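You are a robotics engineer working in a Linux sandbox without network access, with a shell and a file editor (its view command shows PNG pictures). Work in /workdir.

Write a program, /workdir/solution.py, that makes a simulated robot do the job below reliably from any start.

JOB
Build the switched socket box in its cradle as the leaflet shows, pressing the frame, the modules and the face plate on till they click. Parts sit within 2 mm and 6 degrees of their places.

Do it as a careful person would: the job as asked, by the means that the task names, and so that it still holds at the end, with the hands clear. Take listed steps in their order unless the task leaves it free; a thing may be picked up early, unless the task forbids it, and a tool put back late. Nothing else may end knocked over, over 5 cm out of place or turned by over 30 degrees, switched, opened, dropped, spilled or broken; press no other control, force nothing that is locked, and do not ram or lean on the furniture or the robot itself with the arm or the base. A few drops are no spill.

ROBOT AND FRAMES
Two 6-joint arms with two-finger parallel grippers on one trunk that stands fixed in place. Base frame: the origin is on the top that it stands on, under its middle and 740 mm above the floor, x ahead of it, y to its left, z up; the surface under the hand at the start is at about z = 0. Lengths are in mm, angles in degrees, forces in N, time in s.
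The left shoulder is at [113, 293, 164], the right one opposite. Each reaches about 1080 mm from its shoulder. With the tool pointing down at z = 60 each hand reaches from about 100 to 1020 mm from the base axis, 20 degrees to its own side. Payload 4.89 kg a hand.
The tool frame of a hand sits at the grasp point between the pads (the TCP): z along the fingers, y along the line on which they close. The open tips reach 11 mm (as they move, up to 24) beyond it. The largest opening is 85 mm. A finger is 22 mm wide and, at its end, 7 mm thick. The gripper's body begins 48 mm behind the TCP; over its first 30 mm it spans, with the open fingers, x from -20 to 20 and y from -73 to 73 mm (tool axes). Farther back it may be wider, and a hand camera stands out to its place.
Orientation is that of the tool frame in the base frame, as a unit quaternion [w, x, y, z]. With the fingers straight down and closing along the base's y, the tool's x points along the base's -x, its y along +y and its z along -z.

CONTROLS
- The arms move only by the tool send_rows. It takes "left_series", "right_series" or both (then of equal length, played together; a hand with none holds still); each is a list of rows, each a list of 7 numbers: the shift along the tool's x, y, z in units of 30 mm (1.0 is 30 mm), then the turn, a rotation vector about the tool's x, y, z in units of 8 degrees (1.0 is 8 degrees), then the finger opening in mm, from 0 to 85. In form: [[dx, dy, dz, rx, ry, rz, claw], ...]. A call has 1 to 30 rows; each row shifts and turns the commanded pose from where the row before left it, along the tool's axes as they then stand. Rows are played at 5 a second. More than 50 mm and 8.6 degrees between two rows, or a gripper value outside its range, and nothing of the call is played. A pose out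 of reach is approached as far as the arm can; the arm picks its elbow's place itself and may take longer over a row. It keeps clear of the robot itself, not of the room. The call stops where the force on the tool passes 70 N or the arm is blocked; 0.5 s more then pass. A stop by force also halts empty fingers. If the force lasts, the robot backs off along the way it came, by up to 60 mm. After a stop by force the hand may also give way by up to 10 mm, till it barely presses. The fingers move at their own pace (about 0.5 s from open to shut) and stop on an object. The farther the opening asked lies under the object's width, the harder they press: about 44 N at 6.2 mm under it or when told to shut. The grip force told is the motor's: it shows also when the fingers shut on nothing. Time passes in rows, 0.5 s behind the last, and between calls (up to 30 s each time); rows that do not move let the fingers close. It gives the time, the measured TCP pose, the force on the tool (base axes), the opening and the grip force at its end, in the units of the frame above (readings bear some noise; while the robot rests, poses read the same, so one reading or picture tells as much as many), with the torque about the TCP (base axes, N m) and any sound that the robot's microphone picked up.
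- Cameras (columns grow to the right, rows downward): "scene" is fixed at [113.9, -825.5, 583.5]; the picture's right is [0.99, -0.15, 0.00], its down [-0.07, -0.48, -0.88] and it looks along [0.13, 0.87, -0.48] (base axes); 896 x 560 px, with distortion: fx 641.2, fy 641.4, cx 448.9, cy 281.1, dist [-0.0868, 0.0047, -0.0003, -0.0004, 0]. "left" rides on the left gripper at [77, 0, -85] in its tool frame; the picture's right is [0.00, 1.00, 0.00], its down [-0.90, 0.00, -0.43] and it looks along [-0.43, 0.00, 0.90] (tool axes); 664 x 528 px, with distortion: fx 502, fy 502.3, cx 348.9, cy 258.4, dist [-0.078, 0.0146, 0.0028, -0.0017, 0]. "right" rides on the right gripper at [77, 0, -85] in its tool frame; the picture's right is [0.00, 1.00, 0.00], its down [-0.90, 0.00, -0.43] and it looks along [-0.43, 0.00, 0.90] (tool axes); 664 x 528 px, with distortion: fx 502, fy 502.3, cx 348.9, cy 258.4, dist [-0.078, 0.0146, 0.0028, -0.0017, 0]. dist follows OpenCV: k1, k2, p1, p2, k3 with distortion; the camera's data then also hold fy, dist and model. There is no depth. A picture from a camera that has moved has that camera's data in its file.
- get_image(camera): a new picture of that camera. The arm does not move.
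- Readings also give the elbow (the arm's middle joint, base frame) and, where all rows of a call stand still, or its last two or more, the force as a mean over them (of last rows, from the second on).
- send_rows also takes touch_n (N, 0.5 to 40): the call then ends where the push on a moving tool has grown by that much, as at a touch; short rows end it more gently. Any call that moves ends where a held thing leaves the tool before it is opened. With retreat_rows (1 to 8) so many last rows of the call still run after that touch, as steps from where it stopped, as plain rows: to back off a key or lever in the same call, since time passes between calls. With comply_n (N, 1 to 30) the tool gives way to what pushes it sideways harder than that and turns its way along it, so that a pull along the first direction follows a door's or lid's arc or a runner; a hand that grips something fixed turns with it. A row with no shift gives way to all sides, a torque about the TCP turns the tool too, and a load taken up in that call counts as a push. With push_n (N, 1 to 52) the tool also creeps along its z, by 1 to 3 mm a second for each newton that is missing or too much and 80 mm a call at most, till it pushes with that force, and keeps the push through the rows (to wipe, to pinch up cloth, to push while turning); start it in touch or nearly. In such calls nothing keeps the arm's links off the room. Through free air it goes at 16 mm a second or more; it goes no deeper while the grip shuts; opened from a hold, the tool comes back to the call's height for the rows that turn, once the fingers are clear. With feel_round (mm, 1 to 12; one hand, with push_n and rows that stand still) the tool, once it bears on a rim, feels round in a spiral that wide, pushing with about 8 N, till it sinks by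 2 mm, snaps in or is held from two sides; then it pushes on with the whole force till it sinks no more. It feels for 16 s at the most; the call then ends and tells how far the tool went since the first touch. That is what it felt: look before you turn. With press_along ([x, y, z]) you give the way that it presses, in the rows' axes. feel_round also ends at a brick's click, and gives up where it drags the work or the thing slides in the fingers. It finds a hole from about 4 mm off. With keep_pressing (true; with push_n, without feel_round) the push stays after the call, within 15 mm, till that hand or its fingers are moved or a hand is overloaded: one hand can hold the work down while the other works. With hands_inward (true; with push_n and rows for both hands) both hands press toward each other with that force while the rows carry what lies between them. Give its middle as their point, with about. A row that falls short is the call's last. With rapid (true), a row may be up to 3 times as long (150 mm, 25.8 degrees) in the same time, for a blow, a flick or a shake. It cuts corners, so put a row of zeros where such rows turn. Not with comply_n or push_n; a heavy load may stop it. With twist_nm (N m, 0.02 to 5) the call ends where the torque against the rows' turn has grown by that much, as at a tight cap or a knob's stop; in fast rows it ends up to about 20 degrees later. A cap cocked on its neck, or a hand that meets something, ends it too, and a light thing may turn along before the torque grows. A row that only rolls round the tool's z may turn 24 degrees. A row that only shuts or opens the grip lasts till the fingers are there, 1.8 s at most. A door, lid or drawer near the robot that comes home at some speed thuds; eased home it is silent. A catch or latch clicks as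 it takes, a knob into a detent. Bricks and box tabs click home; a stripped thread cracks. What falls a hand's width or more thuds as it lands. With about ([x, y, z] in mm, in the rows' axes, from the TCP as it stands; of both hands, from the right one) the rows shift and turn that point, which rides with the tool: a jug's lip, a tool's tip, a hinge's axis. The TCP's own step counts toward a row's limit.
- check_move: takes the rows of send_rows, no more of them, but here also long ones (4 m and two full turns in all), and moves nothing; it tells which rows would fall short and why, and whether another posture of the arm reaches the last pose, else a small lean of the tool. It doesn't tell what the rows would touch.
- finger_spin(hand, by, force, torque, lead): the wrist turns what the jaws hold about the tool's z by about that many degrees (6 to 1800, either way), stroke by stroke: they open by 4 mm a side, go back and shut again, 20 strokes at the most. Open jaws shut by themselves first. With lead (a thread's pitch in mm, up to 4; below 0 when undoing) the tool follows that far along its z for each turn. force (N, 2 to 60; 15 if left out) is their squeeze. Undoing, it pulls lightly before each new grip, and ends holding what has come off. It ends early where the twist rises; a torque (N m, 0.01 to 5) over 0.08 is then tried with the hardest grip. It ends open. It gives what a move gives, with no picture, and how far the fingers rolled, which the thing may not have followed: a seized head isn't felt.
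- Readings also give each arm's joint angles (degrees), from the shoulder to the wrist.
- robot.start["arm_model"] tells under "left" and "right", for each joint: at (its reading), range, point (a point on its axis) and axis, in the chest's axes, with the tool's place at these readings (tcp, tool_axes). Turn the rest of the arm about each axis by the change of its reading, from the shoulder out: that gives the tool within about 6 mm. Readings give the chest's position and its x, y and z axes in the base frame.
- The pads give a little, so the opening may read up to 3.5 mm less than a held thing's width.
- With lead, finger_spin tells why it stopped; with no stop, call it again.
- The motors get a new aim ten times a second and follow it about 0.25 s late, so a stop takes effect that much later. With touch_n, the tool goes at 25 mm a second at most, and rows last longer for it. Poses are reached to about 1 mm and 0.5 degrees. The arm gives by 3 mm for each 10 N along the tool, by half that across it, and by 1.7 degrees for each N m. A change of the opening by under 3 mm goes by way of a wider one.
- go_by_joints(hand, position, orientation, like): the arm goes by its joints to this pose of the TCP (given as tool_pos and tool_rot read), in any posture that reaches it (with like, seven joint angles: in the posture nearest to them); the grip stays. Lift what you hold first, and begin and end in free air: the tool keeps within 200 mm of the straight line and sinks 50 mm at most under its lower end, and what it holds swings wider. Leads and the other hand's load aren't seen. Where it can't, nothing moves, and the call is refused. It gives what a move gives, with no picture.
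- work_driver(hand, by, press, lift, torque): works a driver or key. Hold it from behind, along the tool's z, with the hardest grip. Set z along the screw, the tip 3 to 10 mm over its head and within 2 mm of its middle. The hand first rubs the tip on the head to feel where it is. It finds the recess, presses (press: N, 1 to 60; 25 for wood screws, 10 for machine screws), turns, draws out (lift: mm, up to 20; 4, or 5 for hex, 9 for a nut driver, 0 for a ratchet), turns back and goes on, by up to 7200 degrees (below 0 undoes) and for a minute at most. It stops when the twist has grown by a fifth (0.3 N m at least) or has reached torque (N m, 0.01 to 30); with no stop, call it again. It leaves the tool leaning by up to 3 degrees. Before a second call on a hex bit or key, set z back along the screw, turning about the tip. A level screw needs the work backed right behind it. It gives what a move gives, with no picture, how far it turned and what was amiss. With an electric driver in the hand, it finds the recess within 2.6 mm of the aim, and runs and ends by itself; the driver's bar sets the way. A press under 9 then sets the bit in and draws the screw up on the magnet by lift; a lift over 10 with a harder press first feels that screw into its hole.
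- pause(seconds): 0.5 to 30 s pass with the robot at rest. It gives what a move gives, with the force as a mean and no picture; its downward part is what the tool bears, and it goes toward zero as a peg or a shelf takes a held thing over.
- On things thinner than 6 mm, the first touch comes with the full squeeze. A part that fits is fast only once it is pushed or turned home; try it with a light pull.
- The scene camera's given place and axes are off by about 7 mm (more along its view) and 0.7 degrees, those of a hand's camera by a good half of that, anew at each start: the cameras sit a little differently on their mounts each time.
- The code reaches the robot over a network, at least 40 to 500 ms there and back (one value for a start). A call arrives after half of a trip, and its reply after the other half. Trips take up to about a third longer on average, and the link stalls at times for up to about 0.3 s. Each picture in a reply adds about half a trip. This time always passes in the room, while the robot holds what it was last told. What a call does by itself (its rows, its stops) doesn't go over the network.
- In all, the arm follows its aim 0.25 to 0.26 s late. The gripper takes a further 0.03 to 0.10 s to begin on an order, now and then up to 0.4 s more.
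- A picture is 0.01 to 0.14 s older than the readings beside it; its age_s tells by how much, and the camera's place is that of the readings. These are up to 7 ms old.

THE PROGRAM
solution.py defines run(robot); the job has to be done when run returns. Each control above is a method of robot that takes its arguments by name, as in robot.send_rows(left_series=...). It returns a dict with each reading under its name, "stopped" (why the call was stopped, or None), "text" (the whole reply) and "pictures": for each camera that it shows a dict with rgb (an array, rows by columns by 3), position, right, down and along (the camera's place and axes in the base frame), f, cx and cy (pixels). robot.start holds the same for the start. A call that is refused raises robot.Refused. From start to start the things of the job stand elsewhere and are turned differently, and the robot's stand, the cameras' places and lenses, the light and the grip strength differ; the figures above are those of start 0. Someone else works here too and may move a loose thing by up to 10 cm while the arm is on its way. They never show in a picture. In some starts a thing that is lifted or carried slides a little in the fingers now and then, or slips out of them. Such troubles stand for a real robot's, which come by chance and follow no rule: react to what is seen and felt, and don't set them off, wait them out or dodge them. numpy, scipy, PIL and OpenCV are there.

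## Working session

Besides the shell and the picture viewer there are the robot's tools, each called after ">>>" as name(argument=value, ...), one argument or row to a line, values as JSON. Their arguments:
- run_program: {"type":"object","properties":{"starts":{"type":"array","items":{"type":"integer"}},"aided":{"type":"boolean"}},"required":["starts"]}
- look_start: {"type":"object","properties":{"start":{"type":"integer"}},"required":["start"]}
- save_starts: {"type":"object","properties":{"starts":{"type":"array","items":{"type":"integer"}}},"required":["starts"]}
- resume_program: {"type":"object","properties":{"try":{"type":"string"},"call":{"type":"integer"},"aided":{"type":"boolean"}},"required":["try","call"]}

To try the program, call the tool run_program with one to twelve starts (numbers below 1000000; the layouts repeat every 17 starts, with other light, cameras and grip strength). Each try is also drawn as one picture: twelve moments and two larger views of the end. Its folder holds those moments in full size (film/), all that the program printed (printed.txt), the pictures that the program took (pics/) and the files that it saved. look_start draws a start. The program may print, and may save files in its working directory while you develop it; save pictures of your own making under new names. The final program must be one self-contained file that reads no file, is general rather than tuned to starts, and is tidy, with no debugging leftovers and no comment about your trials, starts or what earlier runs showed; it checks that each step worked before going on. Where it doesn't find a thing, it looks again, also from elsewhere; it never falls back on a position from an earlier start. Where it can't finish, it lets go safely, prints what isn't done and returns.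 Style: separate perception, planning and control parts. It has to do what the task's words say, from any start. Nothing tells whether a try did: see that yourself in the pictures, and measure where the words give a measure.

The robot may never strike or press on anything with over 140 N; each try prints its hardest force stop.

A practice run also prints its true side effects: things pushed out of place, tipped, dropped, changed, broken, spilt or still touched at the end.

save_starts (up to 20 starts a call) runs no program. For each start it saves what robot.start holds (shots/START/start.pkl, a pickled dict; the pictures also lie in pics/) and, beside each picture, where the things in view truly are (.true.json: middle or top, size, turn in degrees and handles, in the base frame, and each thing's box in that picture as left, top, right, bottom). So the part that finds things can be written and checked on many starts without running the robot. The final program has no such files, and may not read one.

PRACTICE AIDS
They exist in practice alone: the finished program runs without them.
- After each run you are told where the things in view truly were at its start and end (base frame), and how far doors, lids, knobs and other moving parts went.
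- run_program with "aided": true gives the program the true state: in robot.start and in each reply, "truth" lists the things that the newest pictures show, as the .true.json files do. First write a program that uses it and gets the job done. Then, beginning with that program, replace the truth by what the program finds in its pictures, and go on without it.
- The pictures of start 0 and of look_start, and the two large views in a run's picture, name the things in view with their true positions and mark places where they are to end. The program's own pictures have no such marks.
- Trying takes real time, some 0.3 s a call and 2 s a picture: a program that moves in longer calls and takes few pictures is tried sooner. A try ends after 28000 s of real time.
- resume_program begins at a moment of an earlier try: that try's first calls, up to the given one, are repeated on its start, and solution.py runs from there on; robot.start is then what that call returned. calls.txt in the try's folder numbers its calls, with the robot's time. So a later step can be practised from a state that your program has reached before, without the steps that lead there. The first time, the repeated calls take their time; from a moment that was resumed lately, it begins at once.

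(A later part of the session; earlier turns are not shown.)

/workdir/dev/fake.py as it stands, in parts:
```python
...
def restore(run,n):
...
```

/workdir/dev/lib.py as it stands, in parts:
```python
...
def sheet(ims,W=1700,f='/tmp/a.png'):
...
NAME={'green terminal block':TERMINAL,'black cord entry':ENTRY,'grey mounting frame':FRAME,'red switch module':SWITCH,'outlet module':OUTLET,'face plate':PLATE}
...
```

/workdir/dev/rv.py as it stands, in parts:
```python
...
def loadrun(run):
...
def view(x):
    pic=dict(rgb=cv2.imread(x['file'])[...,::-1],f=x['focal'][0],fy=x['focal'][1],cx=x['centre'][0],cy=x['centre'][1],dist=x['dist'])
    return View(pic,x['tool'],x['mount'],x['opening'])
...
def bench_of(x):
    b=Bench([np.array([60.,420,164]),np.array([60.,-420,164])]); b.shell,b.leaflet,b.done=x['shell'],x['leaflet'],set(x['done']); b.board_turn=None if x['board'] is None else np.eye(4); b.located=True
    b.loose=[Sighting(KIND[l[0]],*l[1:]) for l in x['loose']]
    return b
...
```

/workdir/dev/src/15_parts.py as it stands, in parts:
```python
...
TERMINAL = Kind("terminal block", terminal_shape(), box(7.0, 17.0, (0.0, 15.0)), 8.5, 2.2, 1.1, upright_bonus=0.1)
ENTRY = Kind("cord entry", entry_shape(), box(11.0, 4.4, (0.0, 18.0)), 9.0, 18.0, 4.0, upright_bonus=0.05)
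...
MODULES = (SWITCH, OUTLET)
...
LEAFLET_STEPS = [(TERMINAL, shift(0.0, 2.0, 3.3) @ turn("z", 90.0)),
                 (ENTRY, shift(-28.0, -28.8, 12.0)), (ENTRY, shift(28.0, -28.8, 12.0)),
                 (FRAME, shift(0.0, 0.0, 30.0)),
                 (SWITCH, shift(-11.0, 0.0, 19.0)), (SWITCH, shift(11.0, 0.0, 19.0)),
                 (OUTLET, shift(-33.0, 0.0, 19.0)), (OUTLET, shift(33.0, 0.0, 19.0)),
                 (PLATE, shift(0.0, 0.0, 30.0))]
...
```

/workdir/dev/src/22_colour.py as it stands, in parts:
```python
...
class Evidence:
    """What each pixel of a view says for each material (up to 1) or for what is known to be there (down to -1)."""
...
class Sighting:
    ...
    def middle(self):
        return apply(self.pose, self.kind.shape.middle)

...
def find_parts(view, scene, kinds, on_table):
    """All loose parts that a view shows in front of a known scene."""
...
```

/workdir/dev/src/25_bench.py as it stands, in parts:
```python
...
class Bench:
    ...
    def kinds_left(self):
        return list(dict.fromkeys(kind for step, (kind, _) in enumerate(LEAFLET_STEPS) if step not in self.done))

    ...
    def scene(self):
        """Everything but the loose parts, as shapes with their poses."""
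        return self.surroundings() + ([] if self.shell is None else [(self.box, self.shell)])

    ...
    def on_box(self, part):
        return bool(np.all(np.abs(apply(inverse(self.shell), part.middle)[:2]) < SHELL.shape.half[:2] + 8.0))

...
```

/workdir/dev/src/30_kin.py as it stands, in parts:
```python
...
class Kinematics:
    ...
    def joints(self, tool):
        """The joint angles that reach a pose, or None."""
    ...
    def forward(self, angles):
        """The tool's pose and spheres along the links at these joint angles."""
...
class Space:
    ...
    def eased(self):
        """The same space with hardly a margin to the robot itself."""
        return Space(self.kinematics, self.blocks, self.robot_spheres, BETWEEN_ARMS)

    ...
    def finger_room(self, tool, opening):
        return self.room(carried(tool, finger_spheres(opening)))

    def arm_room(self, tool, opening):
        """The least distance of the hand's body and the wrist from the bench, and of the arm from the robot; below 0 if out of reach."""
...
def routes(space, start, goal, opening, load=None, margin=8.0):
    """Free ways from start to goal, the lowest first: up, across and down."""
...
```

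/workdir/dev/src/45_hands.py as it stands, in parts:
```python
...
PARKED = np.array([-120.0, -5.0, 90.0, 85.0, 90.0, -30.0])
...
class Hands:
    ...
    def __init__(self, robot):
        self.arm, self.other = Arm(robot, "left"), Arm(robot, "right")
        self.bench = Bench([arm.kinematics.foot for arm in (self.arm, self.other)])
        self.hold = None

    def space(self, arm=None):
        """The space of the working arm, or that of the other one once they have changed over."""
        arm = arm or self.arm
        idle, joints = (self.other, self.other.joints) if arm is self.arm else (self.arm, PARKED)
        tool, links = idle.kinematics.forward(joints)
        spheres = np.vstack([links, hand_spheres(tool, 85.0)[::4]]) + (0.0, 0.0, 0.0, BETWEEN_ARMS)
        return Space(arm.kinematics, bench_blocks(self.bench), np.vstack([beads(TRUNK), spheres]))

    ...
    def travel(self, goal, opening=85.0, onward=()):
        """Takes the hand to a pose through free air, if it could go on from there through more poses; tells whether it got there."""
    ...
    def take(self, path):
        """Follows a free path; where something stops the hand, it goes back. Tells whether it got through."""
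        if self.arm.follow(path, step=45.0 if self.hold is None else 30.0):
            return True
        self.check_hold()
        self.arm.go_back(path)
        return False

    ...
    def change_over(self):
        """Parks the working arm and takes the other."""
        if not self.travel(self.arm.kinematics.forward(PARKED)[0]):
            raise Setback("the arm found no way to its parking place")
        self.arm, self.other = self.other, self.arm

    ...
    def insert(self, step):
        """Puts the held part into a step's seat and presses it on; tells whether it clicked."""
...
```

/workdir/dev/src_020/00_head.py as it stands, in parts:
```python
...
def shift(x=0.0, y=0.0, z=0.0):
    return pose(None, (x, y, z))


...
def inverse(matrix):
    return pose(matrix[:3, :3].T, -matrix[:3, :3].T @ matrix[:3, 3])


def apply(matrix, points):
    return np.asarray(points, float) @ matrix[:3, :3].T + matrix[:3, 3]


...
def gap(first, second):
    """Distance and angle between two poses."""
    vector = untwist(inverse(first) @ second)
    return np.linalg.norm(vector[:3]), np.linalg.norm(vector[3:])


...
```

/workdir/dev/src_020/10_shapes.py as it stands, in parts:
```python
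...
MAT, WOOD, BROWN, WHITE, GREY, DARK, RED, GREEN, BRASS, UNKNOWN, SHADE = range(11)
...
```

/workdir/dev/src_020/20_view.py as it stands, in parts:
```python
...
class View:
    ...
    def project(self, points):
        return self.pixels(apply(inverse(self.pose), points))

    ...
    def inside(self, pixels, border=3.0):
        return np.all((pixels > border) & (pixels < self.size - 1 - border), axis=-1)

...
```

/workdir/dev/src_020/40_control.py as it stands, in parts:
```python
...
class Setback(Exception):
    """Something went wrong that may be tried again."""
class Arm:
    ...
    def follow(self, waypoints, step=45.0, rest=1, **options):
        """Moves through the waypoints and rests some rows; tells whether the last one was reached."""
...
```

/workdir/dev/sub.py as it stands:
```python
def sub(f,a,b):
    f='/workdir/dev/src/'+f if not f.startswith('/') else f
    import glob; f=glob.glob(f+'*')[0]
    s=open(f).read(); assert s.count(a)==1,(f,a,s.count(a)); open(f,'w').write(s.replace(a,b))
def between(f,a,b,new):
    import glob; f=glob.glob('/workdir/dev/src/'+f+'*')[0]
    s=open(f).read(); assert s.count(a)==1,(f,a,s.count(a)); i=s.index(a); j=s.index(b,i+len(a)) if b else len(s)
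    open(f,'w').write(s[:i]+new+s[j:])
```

```bash
cd /workdir/dev; ./L 023_start237 225 275 | awk '!/no way/ || c++<6' | head -40; echo; ./L 023_start234 455 490 | awk '!/no way/ || c++<6' | head -30
cat > /tmp/c1.py <<'E'
import sys; sys.path.insert(0,'/workdir/dev')
from fake import *
for run,n in (('023_start237',247),('023_start234',473)):
    r,j,R=restore(run,n); h=j.hands; sp=h.space(); a=h.arm
    print(run,a.side,a.tool[:3,3],a.tool[:3,2],a.kinematics.joints(a.tool))
    for z in (0,10,20,40,60,90,130,180): 
        t=shift(z=z)@a.tool; t2=a.tool@shift(z=-z); print(z,'up',round(sp.arm_room(t,85),1),round(sp.finger_room(t,85),1),'back',round(sp.arm_room(t2,85),1))
    print(len(list(itertools.islice(routes(sp,a.tool,a.kinematics.forward(PARKED)[0],85),2))),len(list(itertools.islice(routes(sp.eased(),a.tool,a.kinematics.forward(PARKED)[0],85),2))))
    print([ (p.kind.name,p.middle.round(),round(p.edges,2)) for p in j.bench.loose])
E
python3 /tmp/c1.py
```

```text
 243 390 sought <frame [101. 291. 3.] t0 c0.62 e0.01 s0.5>
 243 390 inspect <frame [101. 291. 3.] t0 c0.62 e0.01 s0.5>
 247 401 no way P[ 95. 247.5 108.5] z[ 0. 0.2 -1. ] h-100.1
 247 401 no way P[121.8 219.9 125.5] z[-0.1 0.3 -0.9] h-75.1
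 247 401 no way P[150. 235.4 125.5] z[-0.2 0.3 -0.9] h-50.1
 247 401 examined [V247]
 247 401 no way P[ 242. -129.6 193.5] z[-0.3 0. -1. ] h180.0
 247 401 no way P[ 192. -129.6 187. ] h180.0
 247 401 no way P[ 242. -129.6 193.5] z[-0.3 0. -1. ] h180.0
 247 401 sought None
 247 401 change_over
 248 412 fetch 3
 248 412 sought None
 248 412 change_over
 248 412 fetch 3
 248 412 sought None
 248 412 change_over
 248 412 fetch 3
 248 412 sought None
 248 412 change_over
 248 412 withdraw
 249 434 END cpu 141 real 806

 460 674 examined [V457 V460]
 460 674 inspect <outlet [ 510. -604. 13.] t0 c0.42 e0.19 s1.0>
 466 684 examined [V463 V466]
 466 684 inspect <outlet [-78. 236. 10.] t83 c0.68 e0.32 s0.5>
 473 703 examined [V470 V473]
 473 703 inspect <switch [240. 538. 15.] t180 c0.94 e0.02 s0.4>
 473 703 change_over
 473 703 no way P[ -50.8 -879.8 379.3] h90.0
 473 703 SETBACK Setback('the arm found no way to its parking place')
 473 703 fetch 7
 473 703 inspect <switch [240. 538. 15.] t180 c0.94 e0.02 s0.4>
 473 703 change_over
 473 703 no way P[ -50.8 -879.8 379.3] h90.0
 473 703 SETBACK Setback('the arm found no way to its parking place')
 473 703 fetch 7
 473 703 inspect <switch [240. 538. 15.] t180 c0.94 e0.02 s0.4>
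 473 703 change_over
 473 703 no way P[ -50.8 -879.8 379.3] h90.0
 473 703 SETBACK Setback('the arm found no way to its parking place')
 473 703 fetch 7
 473 703 inspect <switch [240. 538. 15.] t180 c0.94 e0.02 s0.4>
 473 703 change_over
 473 703 fetch 7
 473 703 inspect <switch [240. 538. 15.] t180 c0.94 e0.02 s0.4>
 473 703 change_over
 473 703 withdraw
 474 717 END cpu 174 real 1232
023_start237 left [145.9 263.9 104.2] [-0.29  0.17 -0.94] None
0 up -100.0 40.0 back -100.0
10 up -100.0 40.0 back -100.0
20 up -100.0 40.0 back -100.0
40 up -100.0 40.0 back -100.0
60 up -100.0 40.0 back -100.0
90 up -100.0 40.0 back -100.0
130 up -100.0 40.0 back -100.0
180 up -100.0 40.0 back -100.0
0 0
[('switch', array([ 340., -141.,   24.]), 0.91), ('switch', array([329., -46.,  24.]), 0.94), ('outlet', array([483., 369.,  13.]), 0.36), ('switch', array([ 252., -566.,   15.]), 0.04), ('face plate', array([ 344., -406.,   16.]), 0.79), ('outlet', array([ 480., -575.,   14.]), 0.33), ('outlet', array([ 168., -537.,   19.]), 0.01), ('outlet', array([ 372., -219.,   22.]), 0.97), ('outlet', array([ 404., -142.,   13.]), 0.89), ('outlet', array([463., 447.,  14.]), 0.24), ('frame', array([101., 291.,   3.]), 0.01)]
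023_start234 right [-81.5 236.8  95. ] [-0. -0. -1.] [ 90.61  30.68  88.72 119.36  89.89  50.48]
0 up 40.0 40.0 back 40.0
10 up 40.0 40.0 back 40.0
20 up 40.0 40.0 back 40.0
40 up 40.0 40.0 back 40.0
60 up 40.0 40.0 back 40.0
90 up 40.0 40.0 back 40.0
130 up 40.0 40.0 back 40.0
180 up 40.0 40.0 back 40.0
0 0
[('switch', array([240., 538.,  15.]), 0.02), ('outlet', array([-78., 236.,  10.]), 0.32), ('face plate', array([ 393., -153.,   17.]), 0.96), ('face plate', array([ 451., -718.,    7.]), 0.04)]
```

```bash
cd /workdir/dev; python3 - <<'E'
from sub import *
sub('45','''        self.hold = None

    def space(''','''        self.hold, self.trail = None, []

    def space(''')
sub('45','''else 30.0):
            return True
''','''else 30.0):
            self.trail.append(path)
            return True
''')
sub('45','''        """Parks the working arm and takes the other."""
        if not self.travel(self.arm.kinematics.forward(PARKED)[0]):
            raise Setback("the arm found no way to its parking place")
''','''        """Parks the working arm, if need be after going back the way it came, and takes the other."""
        while not self.travel(self.arm.kinematics.forward(PARKED)[0]):
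            if not self.trail or gap(self.trail[-1][-1], self.arm.aim)[0] > 5.0:
                raise Setback("the arm found no way to its parking place")
            self.arm.follow(self.trail.pop()[::-1])
''')
E
for s in 223 224 226 228 229 233 234 235 237 240; do echo $s; grep -A3 DROP ../runs/023_start$s/log.txt | grep -E "DROP|sought|state" | cut -c1-150; done
```

```text
223
 161   251  DROP 3 [-1.6 -0.3 34.6]
 166   258    sought None
224
 231   388  DROP 4 [-0.8  1.2 43.3]
 400   712  DROP 6 [-2.2 23.5 35.8]
 405   718    sought None
 445   787  DROP 7 [-2.8  3.4 32. ]
 450   794    sought None
226
 161   229  DROP 3 [-5.2 -3.9 29.9]
 166   236    sought None
228
 160   230  DROP 3 [-0.5 -1.2 33.9]
 195   280  DROP 4 [-0.5 -0.3 44.5]
229
 161   238  DROP 3 [ -5.5 -21.1  29. ]
 166   246    sought None
233
 153   280  DROP 3 [-16.3  18.5  34.8]
 158   288    sought None
 565  1026  DROP 4 [-1.5  0.1 32.2]
234
 165   234  DROP 3 [  9.  -21.   31.7]
 170   241    sought None
 349   516  DROP 6 [ 2.7  1.3 34.5]
 354   523    sought None
 446   646  DROP 7 [-0.9  2.3 39.9]
 451   652    sought None
235
 168   258  DROP 3 [ 5.3  3.4 28.4]
 173   264    sought None
237
 187   299  DROP 3 [ 5.8 -2.7 20.1]
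 192   305    sought None
240
 161   240  DROP 3 [ 9.1 14.4 26.8]
 166   247    sought None
 316   473  DROP 4 [22.9 16.2 37. ]
 321   480    sought None
 573   868  DROP 6 [-0.9  0.2 40.4]
 608   917  DROP 7 [ 1.5  0.3 40.9]
 644   970  DROP 8 [-2.7 -4.5 20.1]
 650   978    sought None
```

```bash
cd /workdir/dev; cat > /tmp/c2.py <<'E'
import sys; sys.path.insert(0,'/workdir/dev')
from rv import *
ims=[]
for run,n in (('223',166),('226',166),('229',166),('235',173),('237',192),('224',405),('234',354),('234',451)):
    R=loadrun('023_start'+run); x=R[n]; v=view(x); b=bench_of(x); e=Evidence(v,b.scene())
    c=v.project(apply(b.shell,(0,0,30))).astype(int); s=(slice(max(c[1]-95,0),c[1]+95),slice(max(c[0]-140,0),c[0]+140))
    im=v.rgb[s].clip(0,255).astype(np.uint8); o=np.dstack([np.clip(e.odds[GREY],0,1)*255,e.unexplained*255,np.clip(-e.odds[GREY],0,1)*255])[s].astype(np.uint8)
    im=cv2.resize(np.hstack([im,o]),None,fx=1.5,fy=1.5); cv2.putText(im,run+' %d'%n,(5,20),0,.7,(255,255,0),2); ims.append(im)
sheet(ims,W=1690)
E
python3 /tmp/c2.py
```

```text
(no output)
```

View /tmp/a.png

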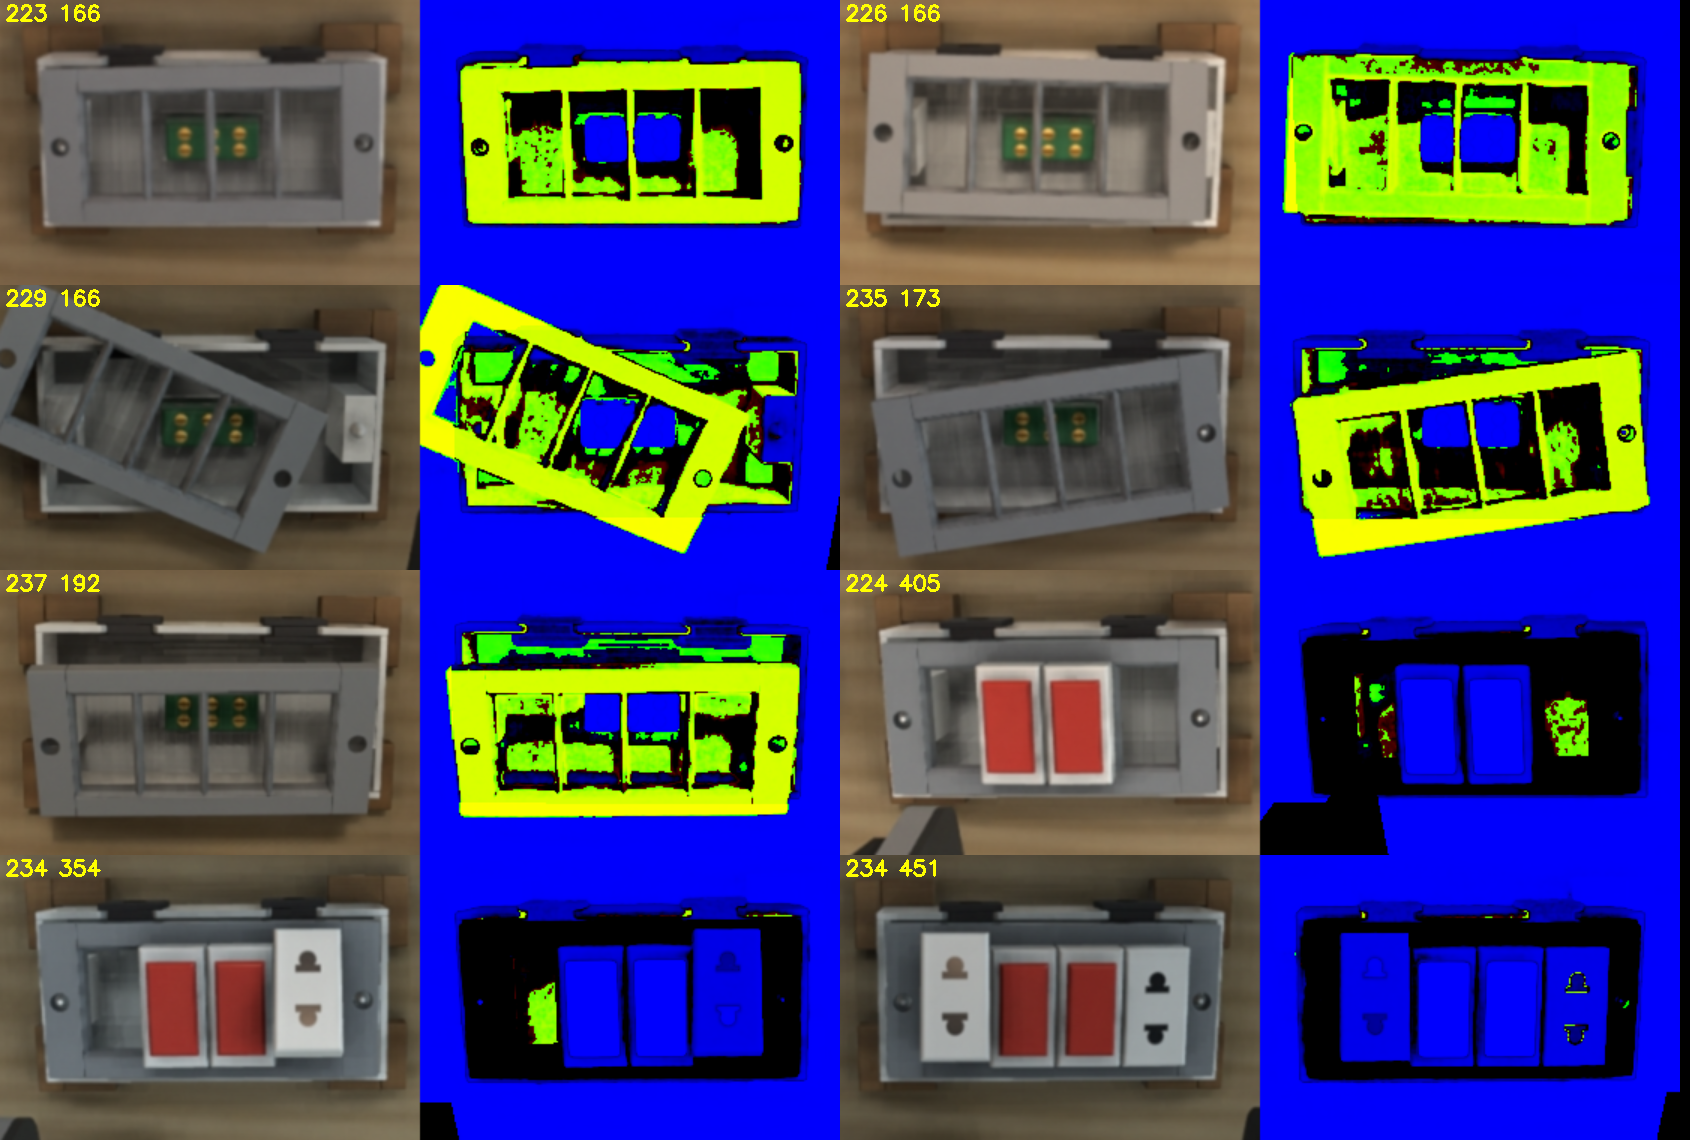

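```bash
cd /workdir/dev; cp -r src src_023; cat ev1.py ev2.py ev3.py two.sh; cat base0.py | head -30; sed -n 1,121p src/10_shapes.py | grep -n "def \|class " 
```

```text
# replays the examinations of logged runs:  ev1.py RUNPREFIX [odd|false|all] [part k/n]
from rv import *
import re
def cases(prefix):
    for d in sorted(glob.glob('/workdir/runs/%s*'%prefix)):
        run=os.path.basename(d); spot=None; seen=[]
        if not os.path.exists(d+'/views.pkl'): continue
        R=loadrun(run)
        for l in open(d+'/log.txt'):
            m=re.search(r'inspect <(.*?) \[(.*?)\]',l)
            if m: spot=np.array(m.group(2).split(),float)
            m=re.search(r'examined \[(V.*?)\]',l)
            if m:
                ns=[int(n[1:]) for n in m.group(1).split()]
                ts=[t for n in ns for t in R[n]['truth'] if t['name'] in NAME and np.linalg.norm(np.subtract(t['centre'],spot))<30]
                t=min(ts,key=lambda t:np.linalg.norm(np.subtract(t['centre'],spot)),default=None)
                if sum(np.linalg.norm(spot-s)<10 for s in seen)<2: yield run,[R[n] for n in ns],spot,t
                seen.append(spot)
if __name__=='__main__':
    mode=sys.argv[2]; k,n=map(int,sys.argv[3].split('/'))
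    cs=[c for c in cases(sys.argv[1]) if mode=='all' or (c[3] is None)==(mode=='false') and (mode=='false' or (c[3]['tilt']>10)==(mode=='odd'))]
    for run,xs,spot,t in cs[k::n]:
        b=bench_of(xs[-1]); b.loose=[p for p in b.loose if np.linalg.norm(p.middle-spot)>25 and p.edges>.45]
        vs=[view(x) for x in xs]
        s=scrutinise([Evidence(v,b.full_scene()) for v in vs],spot,b.kinds_left())
        bad=s is not None and s.edges>CLEAR_EDGES and s.colours>.1 if t is None else s is None or s.kind is not NAME[t['name']] or abs(s.tilt-t['tilt'])>8 or np.linalg.norm(s.middle-t['centre'])>2.5 or s.edges<CLEAR_EDGES
        print('BAD' if bad else 'ok ',run,[x['n'] for x in xs],spot,t and (t['name'][-8:],t['tilt']),s and '%s t%.0f c%.2f e%.2f'%(s.kind.name,s.tilt,s.colours,s.edges),'' if not(t and s) else (s.middle-t['centre']).round(1),flush=True)
# replays state_of of logged runs
from rv import *
import re
k,n=map(int,sys.argv[2].split('/')); cs=[]
for d in sorted(glob.glob('/workdir/runs/%s*'%sys.argv[1])):
    run=os.path.basename(d); seen=0
    for l in open(d+'/log.txt'):
        m=re.search(r' state (\d) \[(V.*?)\] (\w+)',l)
        if m and seen<5: cs.append((run,int(m.group(1)),[int(x[1:]) for x in m.group(2).split()],m.group(3))); seen+=1
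last=None
for run,step,ns,res in cs[k::n]:
    if run!=last: R=loadrun(run); last=run
    b=bench_of(R[ns[-1]]); vs=[view(R[i]) for i in ns]; b.track_shell(vs[-1]); M=[]
    m0=measure
    def measure(*a): r=m0(*a); M.append(r); return r
    import lib; lib.measure=measure
    s=b.state_of(vs,step)[0]; lib.measure=measure=m0
    print(run,step,ns,res,['SEATED','ENTERED','ASTRAY'][s],'c%.2f e%.2f'%(M[0].colours,M[0].edges),untwist(inverse(b.seat(step))@M[0].pose)[:3].round(1),flush=True)
# phantom sightings on the box
from rv import *
k,n=map(int,sys.argv[2].split('/')); tot=0
for d in sorted(glob.glob('/workdir/runs/%s*'%sys.argv[1]))[k::n]:
    run=os.path.basename(d); R=loadrun(run); c=0
    for i,x in R.items():
        if x['board'] is None or x['hold'] or len(x['done'])>int(sys.argv[3]) if len(sys.argv)>3 else 0: continue
        if x['board'] is None or x['hold']: continue
        v=view(x)
        if not v.inside(v.project(x['shell'][:3,3])): continue
        c+=1
        if c>24: break
        b=bench_of(x); tot+=1
        for p in find_parts(v,b.scene(),b.kinds_left(),lambda s:np.linalg.norm(s-b.shell[:3,3])<80):
            if b.on_box(p) and not any(t['name'] in NAME and np.linalg.norm(p.middle-t['centre'])<12 for t in x['truth']):
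                print('PH',run,i,len(x['done']),p.kind.name,apply(inverse(b.shell),p.middle).round(),'c%.2f e%.2f s%.1f'%(p.colours,p.edges,p.share),flush=True)
print('views',tot)
#!/bin/bash
python3 "$@" 0/2 > /tmp/o0 2>&1 & python3 "$@" 1/2 > /tmp/o1 2>&1; wait; cat /tmp/o0 /tmp/o1 | sort -k2
import numpy as np, pickle, json
from scipy.spatial.transform import Rotation as Rot
from PIL import Image
def q2R(q): return Rot.from_quat([q[1],q[2],q[3],q[0]]).as_matrix()
def R2q(R):
    q=Rot.from_matrix(R).as_quat(); return [q[3],q[0],q[1],q[2]]
DOWN=np.diag([-1.,1,-1])
def Rz(a): return Rot.from_euler('z',a,degrees=True).as_matrix()
def Ry(a): return Rot.from_euler('y',a,degrees=True).as_matrix()
def Rx(a): return Rot.from_euler('x',a,degrees=True).as_matrix()
CAM_P=np.array([77.,0,-85]); 
CAM_R=np.array([[0,1,0],[-.903,0,-.4297],[-.4297,0,.903]]).T
class Arm:
    def __init__(s,robot,side):
        s.r=robot; s.side=side; s.upd(robot.start); s.claw=85
    def upd(s,o):
        s.o=o; s.p=np.array(o[s.side+'_tool_pos']); s.R=q2R(o[s.side+'_tool_rot'])
    def rows(s,p,R,step=40,ang=8,claw=None):
        if claw is not None: s.claw=claw
        p=np.array(p,float)
        rv=Rot.from_matrix(s.R.T@R).as_rotvec()
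        n=max(1,int(np.ceil(max(np.linalg.norm(p-s.p)/step,np.degrees(np.linalg.norm(rv))/ang))))
        out=[];Rc=s.R
        for i in range(n):
            d=Rc.T@(p-s.p)/n
            out.append([*(d/30),*(np.degrees(rv)/n/8),s.claw]); Rc=Rc@Rot.from_rotvec(rv/n).as_matrix()
        return [[float(x) for x in r] for r in out]
    def move(s,p,R=None,step=40,ang=8,claw=None,**k):
        if R is None: R=s.R
        rows=s.rows(p,R,step,ang,claw)
10:def box(xs, ys, zs):
15:def bevelled(x, y, zs, bevel):
20:def slab(outline, ys):
25:def circle(x, y, radius):
30:def disc(x, y, radius, zs):
34:def mirrored(solids, axis):
39:class Shape:
42:    def __init__(self, solids, spacing=2.0):
54:    def cast(self, origins, rays):
67:    def edges(self):
82:    def skin(self):
100:    def sample(self, count):
106:def cast(scene, origin, rays):
```

```bash
cd /workdir/dev; cat > ev4.py <<'E'
# parts lying on the box: take_in of single views.  ev4.py PREFIX [max per pose] k/n
from rv import *
k,n=map(int,sys.argv[-1].split('/')); cs=[]
for d in sorted(glob.glob('/workdir/runs/%s*'%sys.argv[1])):
    run=os.path.basename(d); R=loadrun(run); seen=[]
    for i,x in R.items():
        if x['board'] is None or x['hold'] or len(x['done'])<3: continue
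        if not any('shell' in t['name'] and t['tilt']<2 for t in x['truth']): continue
        b=bench_of(x)
        for t in x['truth']:
            if t['name'] not in NAME: continue
            K=NAME[t['name']]; loc=apply(inverse(b.shell),t['centre'])
            if np.any(np.abs(loc[:2])>(75,45)) or loc[2]<15 or K in (TERMINAL,ENTRY): continue
            if any(kk is K and np.linalg.norm(apply(s,K.shape.middle)-loc)<3 for j,(kk,s) in enumerate(LEAFLET_STEPS) if j in b.done or np.linalg.norm(apply(s,K.shape.middle)-loc)<1.5): continue
            v=view(x); rng=np.linalg.norm(v.origin-t['centre'])
            if not v.inside(v.project(t['centre']),40) or rng>330 or x['opening']<84: continue
            if sum(np.linalg.norm(s-t['centre'])<2 for s in seen)>=3: continue
            seen.append(np.array(t['centre'])); cs.append((run,i,x,t,loc,rng))
for run,i,x,t,loc,rng in cs[k::n]:
    b=bench_of(x); v=view(x); t0=time.time(); K=NAME[t['name']]
    ps=[p for p in find_parts(v,b.scene(),b.kinds_left(),lambda s:np.linalg.norm(s-b.shell[:3,3])<120) if b.on_box(p)]
    ok=any(np.linalg.norm(p.middle-t['centre'])<12 and (p.kind is K or K in MODULES and p.kind in MODULES) for p in ps)
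    print('ok ' if ok else 'BAD',run[9:],i,K.name,loc.round(),'t%.0f r%.0f %.1fs'%(t['tilt'],rng,time.time()-t0),*['| %s %s t%.0f c%.2f e%.2f'%(p.kind.name,(p.middle-t['centre']).round(),p.tilt,p.colours,p.edges) for p in ps],flush=True)
E
time ./two.sh ev4.py 023 | cut -c1-190
```

```text
ok  240 321 switch [-27.  24.  52.] t0 r240 0.5s | switch [ 11.  -1. -34.] t0 c0.47 e0.57 | switch [ 0. -0. -0.] t0 c0.65 e0.83
ok  240 387 switch [-31.  23.  52.] t0 r190 0.5s | switch [-0.  0. -1.] t0 c0.48 e0.80
BAD 223 166 frame [ 1. -2. 37.] t4 r256 1.0s | frame [  3.  -2. -31.] t0 c0.53 e0.22
BAD 223 169 frame [ 1. -2. 37.] t4 r193 1.5s | frame [ 14.   5. -30.] t0 c0.59 e0.32 | frame [ 27.  12. -31.] t0 c0.30 e0.39
BAD 223 172 frame [ 1. -2. 37.] t4 r196 1.2s | frame [ 11. -15. -31.] t0 c0.56 e0.16
BAD 224 236 switch [-5.  8. 47.] t83 r176 0.3s
BAD 224 239 switch [-5.  8. 47.] t83 r174 0.6s
BAD 224 242 switch [-5.  8. 47.] t83 r235 0.6s
BAD 224 450 outlet [41.  1. 46.] t47 r246 0.3s
BAD 224 465 outlet [41.  1. 46.] t47 r249 0.3s
BAD 224 468 outlet [41.  1. 46.] t47 r264 0.3s
BAD 226 166 frame [ 5. -4. 39.] t13 r253 0.9s | frame [  2.   0. -33.] t0 c0.45 e0.40
BAD 226 169 frame [ 5. -4. 39.] t13 r189 0.7s
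BAD 226 172 frame [ 5. -4. 39.] t13 r194 1.0s | frame [ 13. -28. -33.] t0 c0.33 e0.14
BAD 228 165 frame [ 0. -0. 35.] t0 r188 1.3s | frame [ -5.  10. -29.] t0 c0.38 e0.17
BAD 228 168 frame [ 0. -0. 35.] t0 r188 1.3s | frame [ 17.   2. -28.] t180 c0.60 e0.33 | frame [ 27.  14. -28.] t0 c0.28 e0.29
BAD 228 200 switch [-27.  -2.  47.] t80 r188 0.7s
BAD 228 203 switch [-27.  -2.  47.] t80 r183 0.6s
BAD 229 166 frame [22. -5. 37.] t7 r255 1.1s | frame [  2.   0. -31.] t0 c0.49 e0.18
BAD 229 169 frame [22. -5. 37.] t7 r191 1.1s | frame [ 10.  -2. -30.] t0 c0.52 e0.31 | frame [ 29.  10. -31.] t0 c0.33 e0.26
BAD 229 172 frame [22. -5. 37.] t7 r195 0.6s
BAD 233 158 frame [-18. -15.  34.] t0 r259 0.9s | frame [  3.   2. -27.] t0 c0.49 e0.33
BAD 233 161 frame [-18. -15.  34.] t0 r194 1.2s | frame [ 10.  10. -28.] t0 c0.34 e0.17
BAD 233 164 frame [-18. -15.  34.] t0 r198 1.1s | frame [  9. -25. -28.] t0 c0.51 e0.21
BAD 233 571 switch [-21.   2.  47.] t75 r186 0.5s
BAD 233 574 switch [-21.   2.  47.] t75 r185 0.4s
BAD 233 633 switch [-15.   0.  43.] t49 r184 0.6s
BAD 233 636 switch [-15.   0.  43.] t49 r184 0.7s
BAD 233 639 switch [-15.   0.  43.] t49 r149 0.6s
BAD 234 170 frame [20.  8. 34.] t0 r258 0.9s | frame [  2.   1. -28.] t0 c0.55 e0.21
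BAD 234 173 frame [20.  8. 34.] t0 r194 1.0s | frame [ 11.   7. -27.] t0 c0.55 e0.27 | frame [ 20.  15. -27.] t0 c0.33 e0.27
BAD 234 176 frame [20.  8. 34.] t0 r198 1.1s
BAD 234 195 frame [ 1.  0. 35.] t0 r189 1.0s | frame [ -2.  12. -29.] t0 c0.45 e0.08
BAD 234 198 frame [ 1.  0. 35.] t0 r190 0.6s
BAD 234 354 outlet [-32.  -1.  42.] t25 r247 0.5s
BAD 234 411 outlet [-33.   1.  36.] t0 r186 0.4s
BAD 234 414 outlet [-33.   1.  36.] t0 r187 0.5s
BAD 234 451 outlet [33. -3. 46.] t17 r246 0.2s
BAD 235 173 frame [-1.  8. 37.] t4 r253 0.7s | frame [  3.  -2. -31.] t0 c0.46 e0.30
BAD 235 176 frame [-1.  8. 37.] t4 r191 1.0s | frame [ 15.  12. -31.] t0 c0.44 e0.21
BAD 235 179 frame [-1.  8. 37.] t4 r193 1.0s | frame [  9.  -8. -30.] t0 c0.50 e0.27 | frame [ 24. -42. -30.] t0 c0.41 e0.20
BAD 237 192 frame [ 2.  8. 39.] t13 r253 0.9s | frame [  5.   1. -32.] t0 c0.52 e0.26
BAD 237 195 frame [ 2.  8. 39.] t13 r187 0.7s | frame [ 21.   2. -32.] t0 c0.65 e0.47
BAD 237 198 frame [ 2.  8. 39.] t13 r193 1.0s | frame [  5.  21. -27.] t0 c0.27 e0.23
BAD 240 166 frame [-15.   9.  34.] t0 r258 0.7s | frame [  7.  -1. -28.] t0 c0.56 e0.13
BAD 240 169 frame [-15.   9.  34.] t0 r194 1.1s | frame [ -1.  19. -27.] t0 c0.32 e0.25
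BAD 240 172 frame [-15.   9.  34.] t0 r230 1.2s | frame [  5.  24. -28.] t0 c0.47 e0.29
BAD 240 324 switch [-27.  24.  52.] t0 r194 0.5s
BAD 240 327 switch [-27.  24.  52.] t0 r194 0.4s
BAD 240 390 switch [-31.  23.  52.] t0 r199 0.4s
BAD 240 393 switch [-31.  24.  52.] t0 r196 0.5s
BAD 240 578 outlet [-35.   0.  46.] t7 r180 0.3s
BAD 240 581 outlet [-35.   0.  46.] t7 r179 0.2s
BAD 240 614 outlet [33. -1. 46.] t7 r178 0.2s
BAD 240 617 outlet [33. -1. 46.] t7 r178 0.3s
BAD 240 625 outlet [33. -2. 33.] t0 r189 0.2s
BAD 240 628 outlet [33. -2. 33.] t0 r188 0.2s
BAD 240 650 face plate [ 7. -8. 43.] t15 r251 0.3s
BAD 240 662 face plate [ 7. -8. 43.] t15 r252 0.3s
BAD 240 665 face plate [ 7. -8. 43.] t15 r261 0.4s
real	0m44.156s
user	1m18.918s
sys	0m2.413s
```

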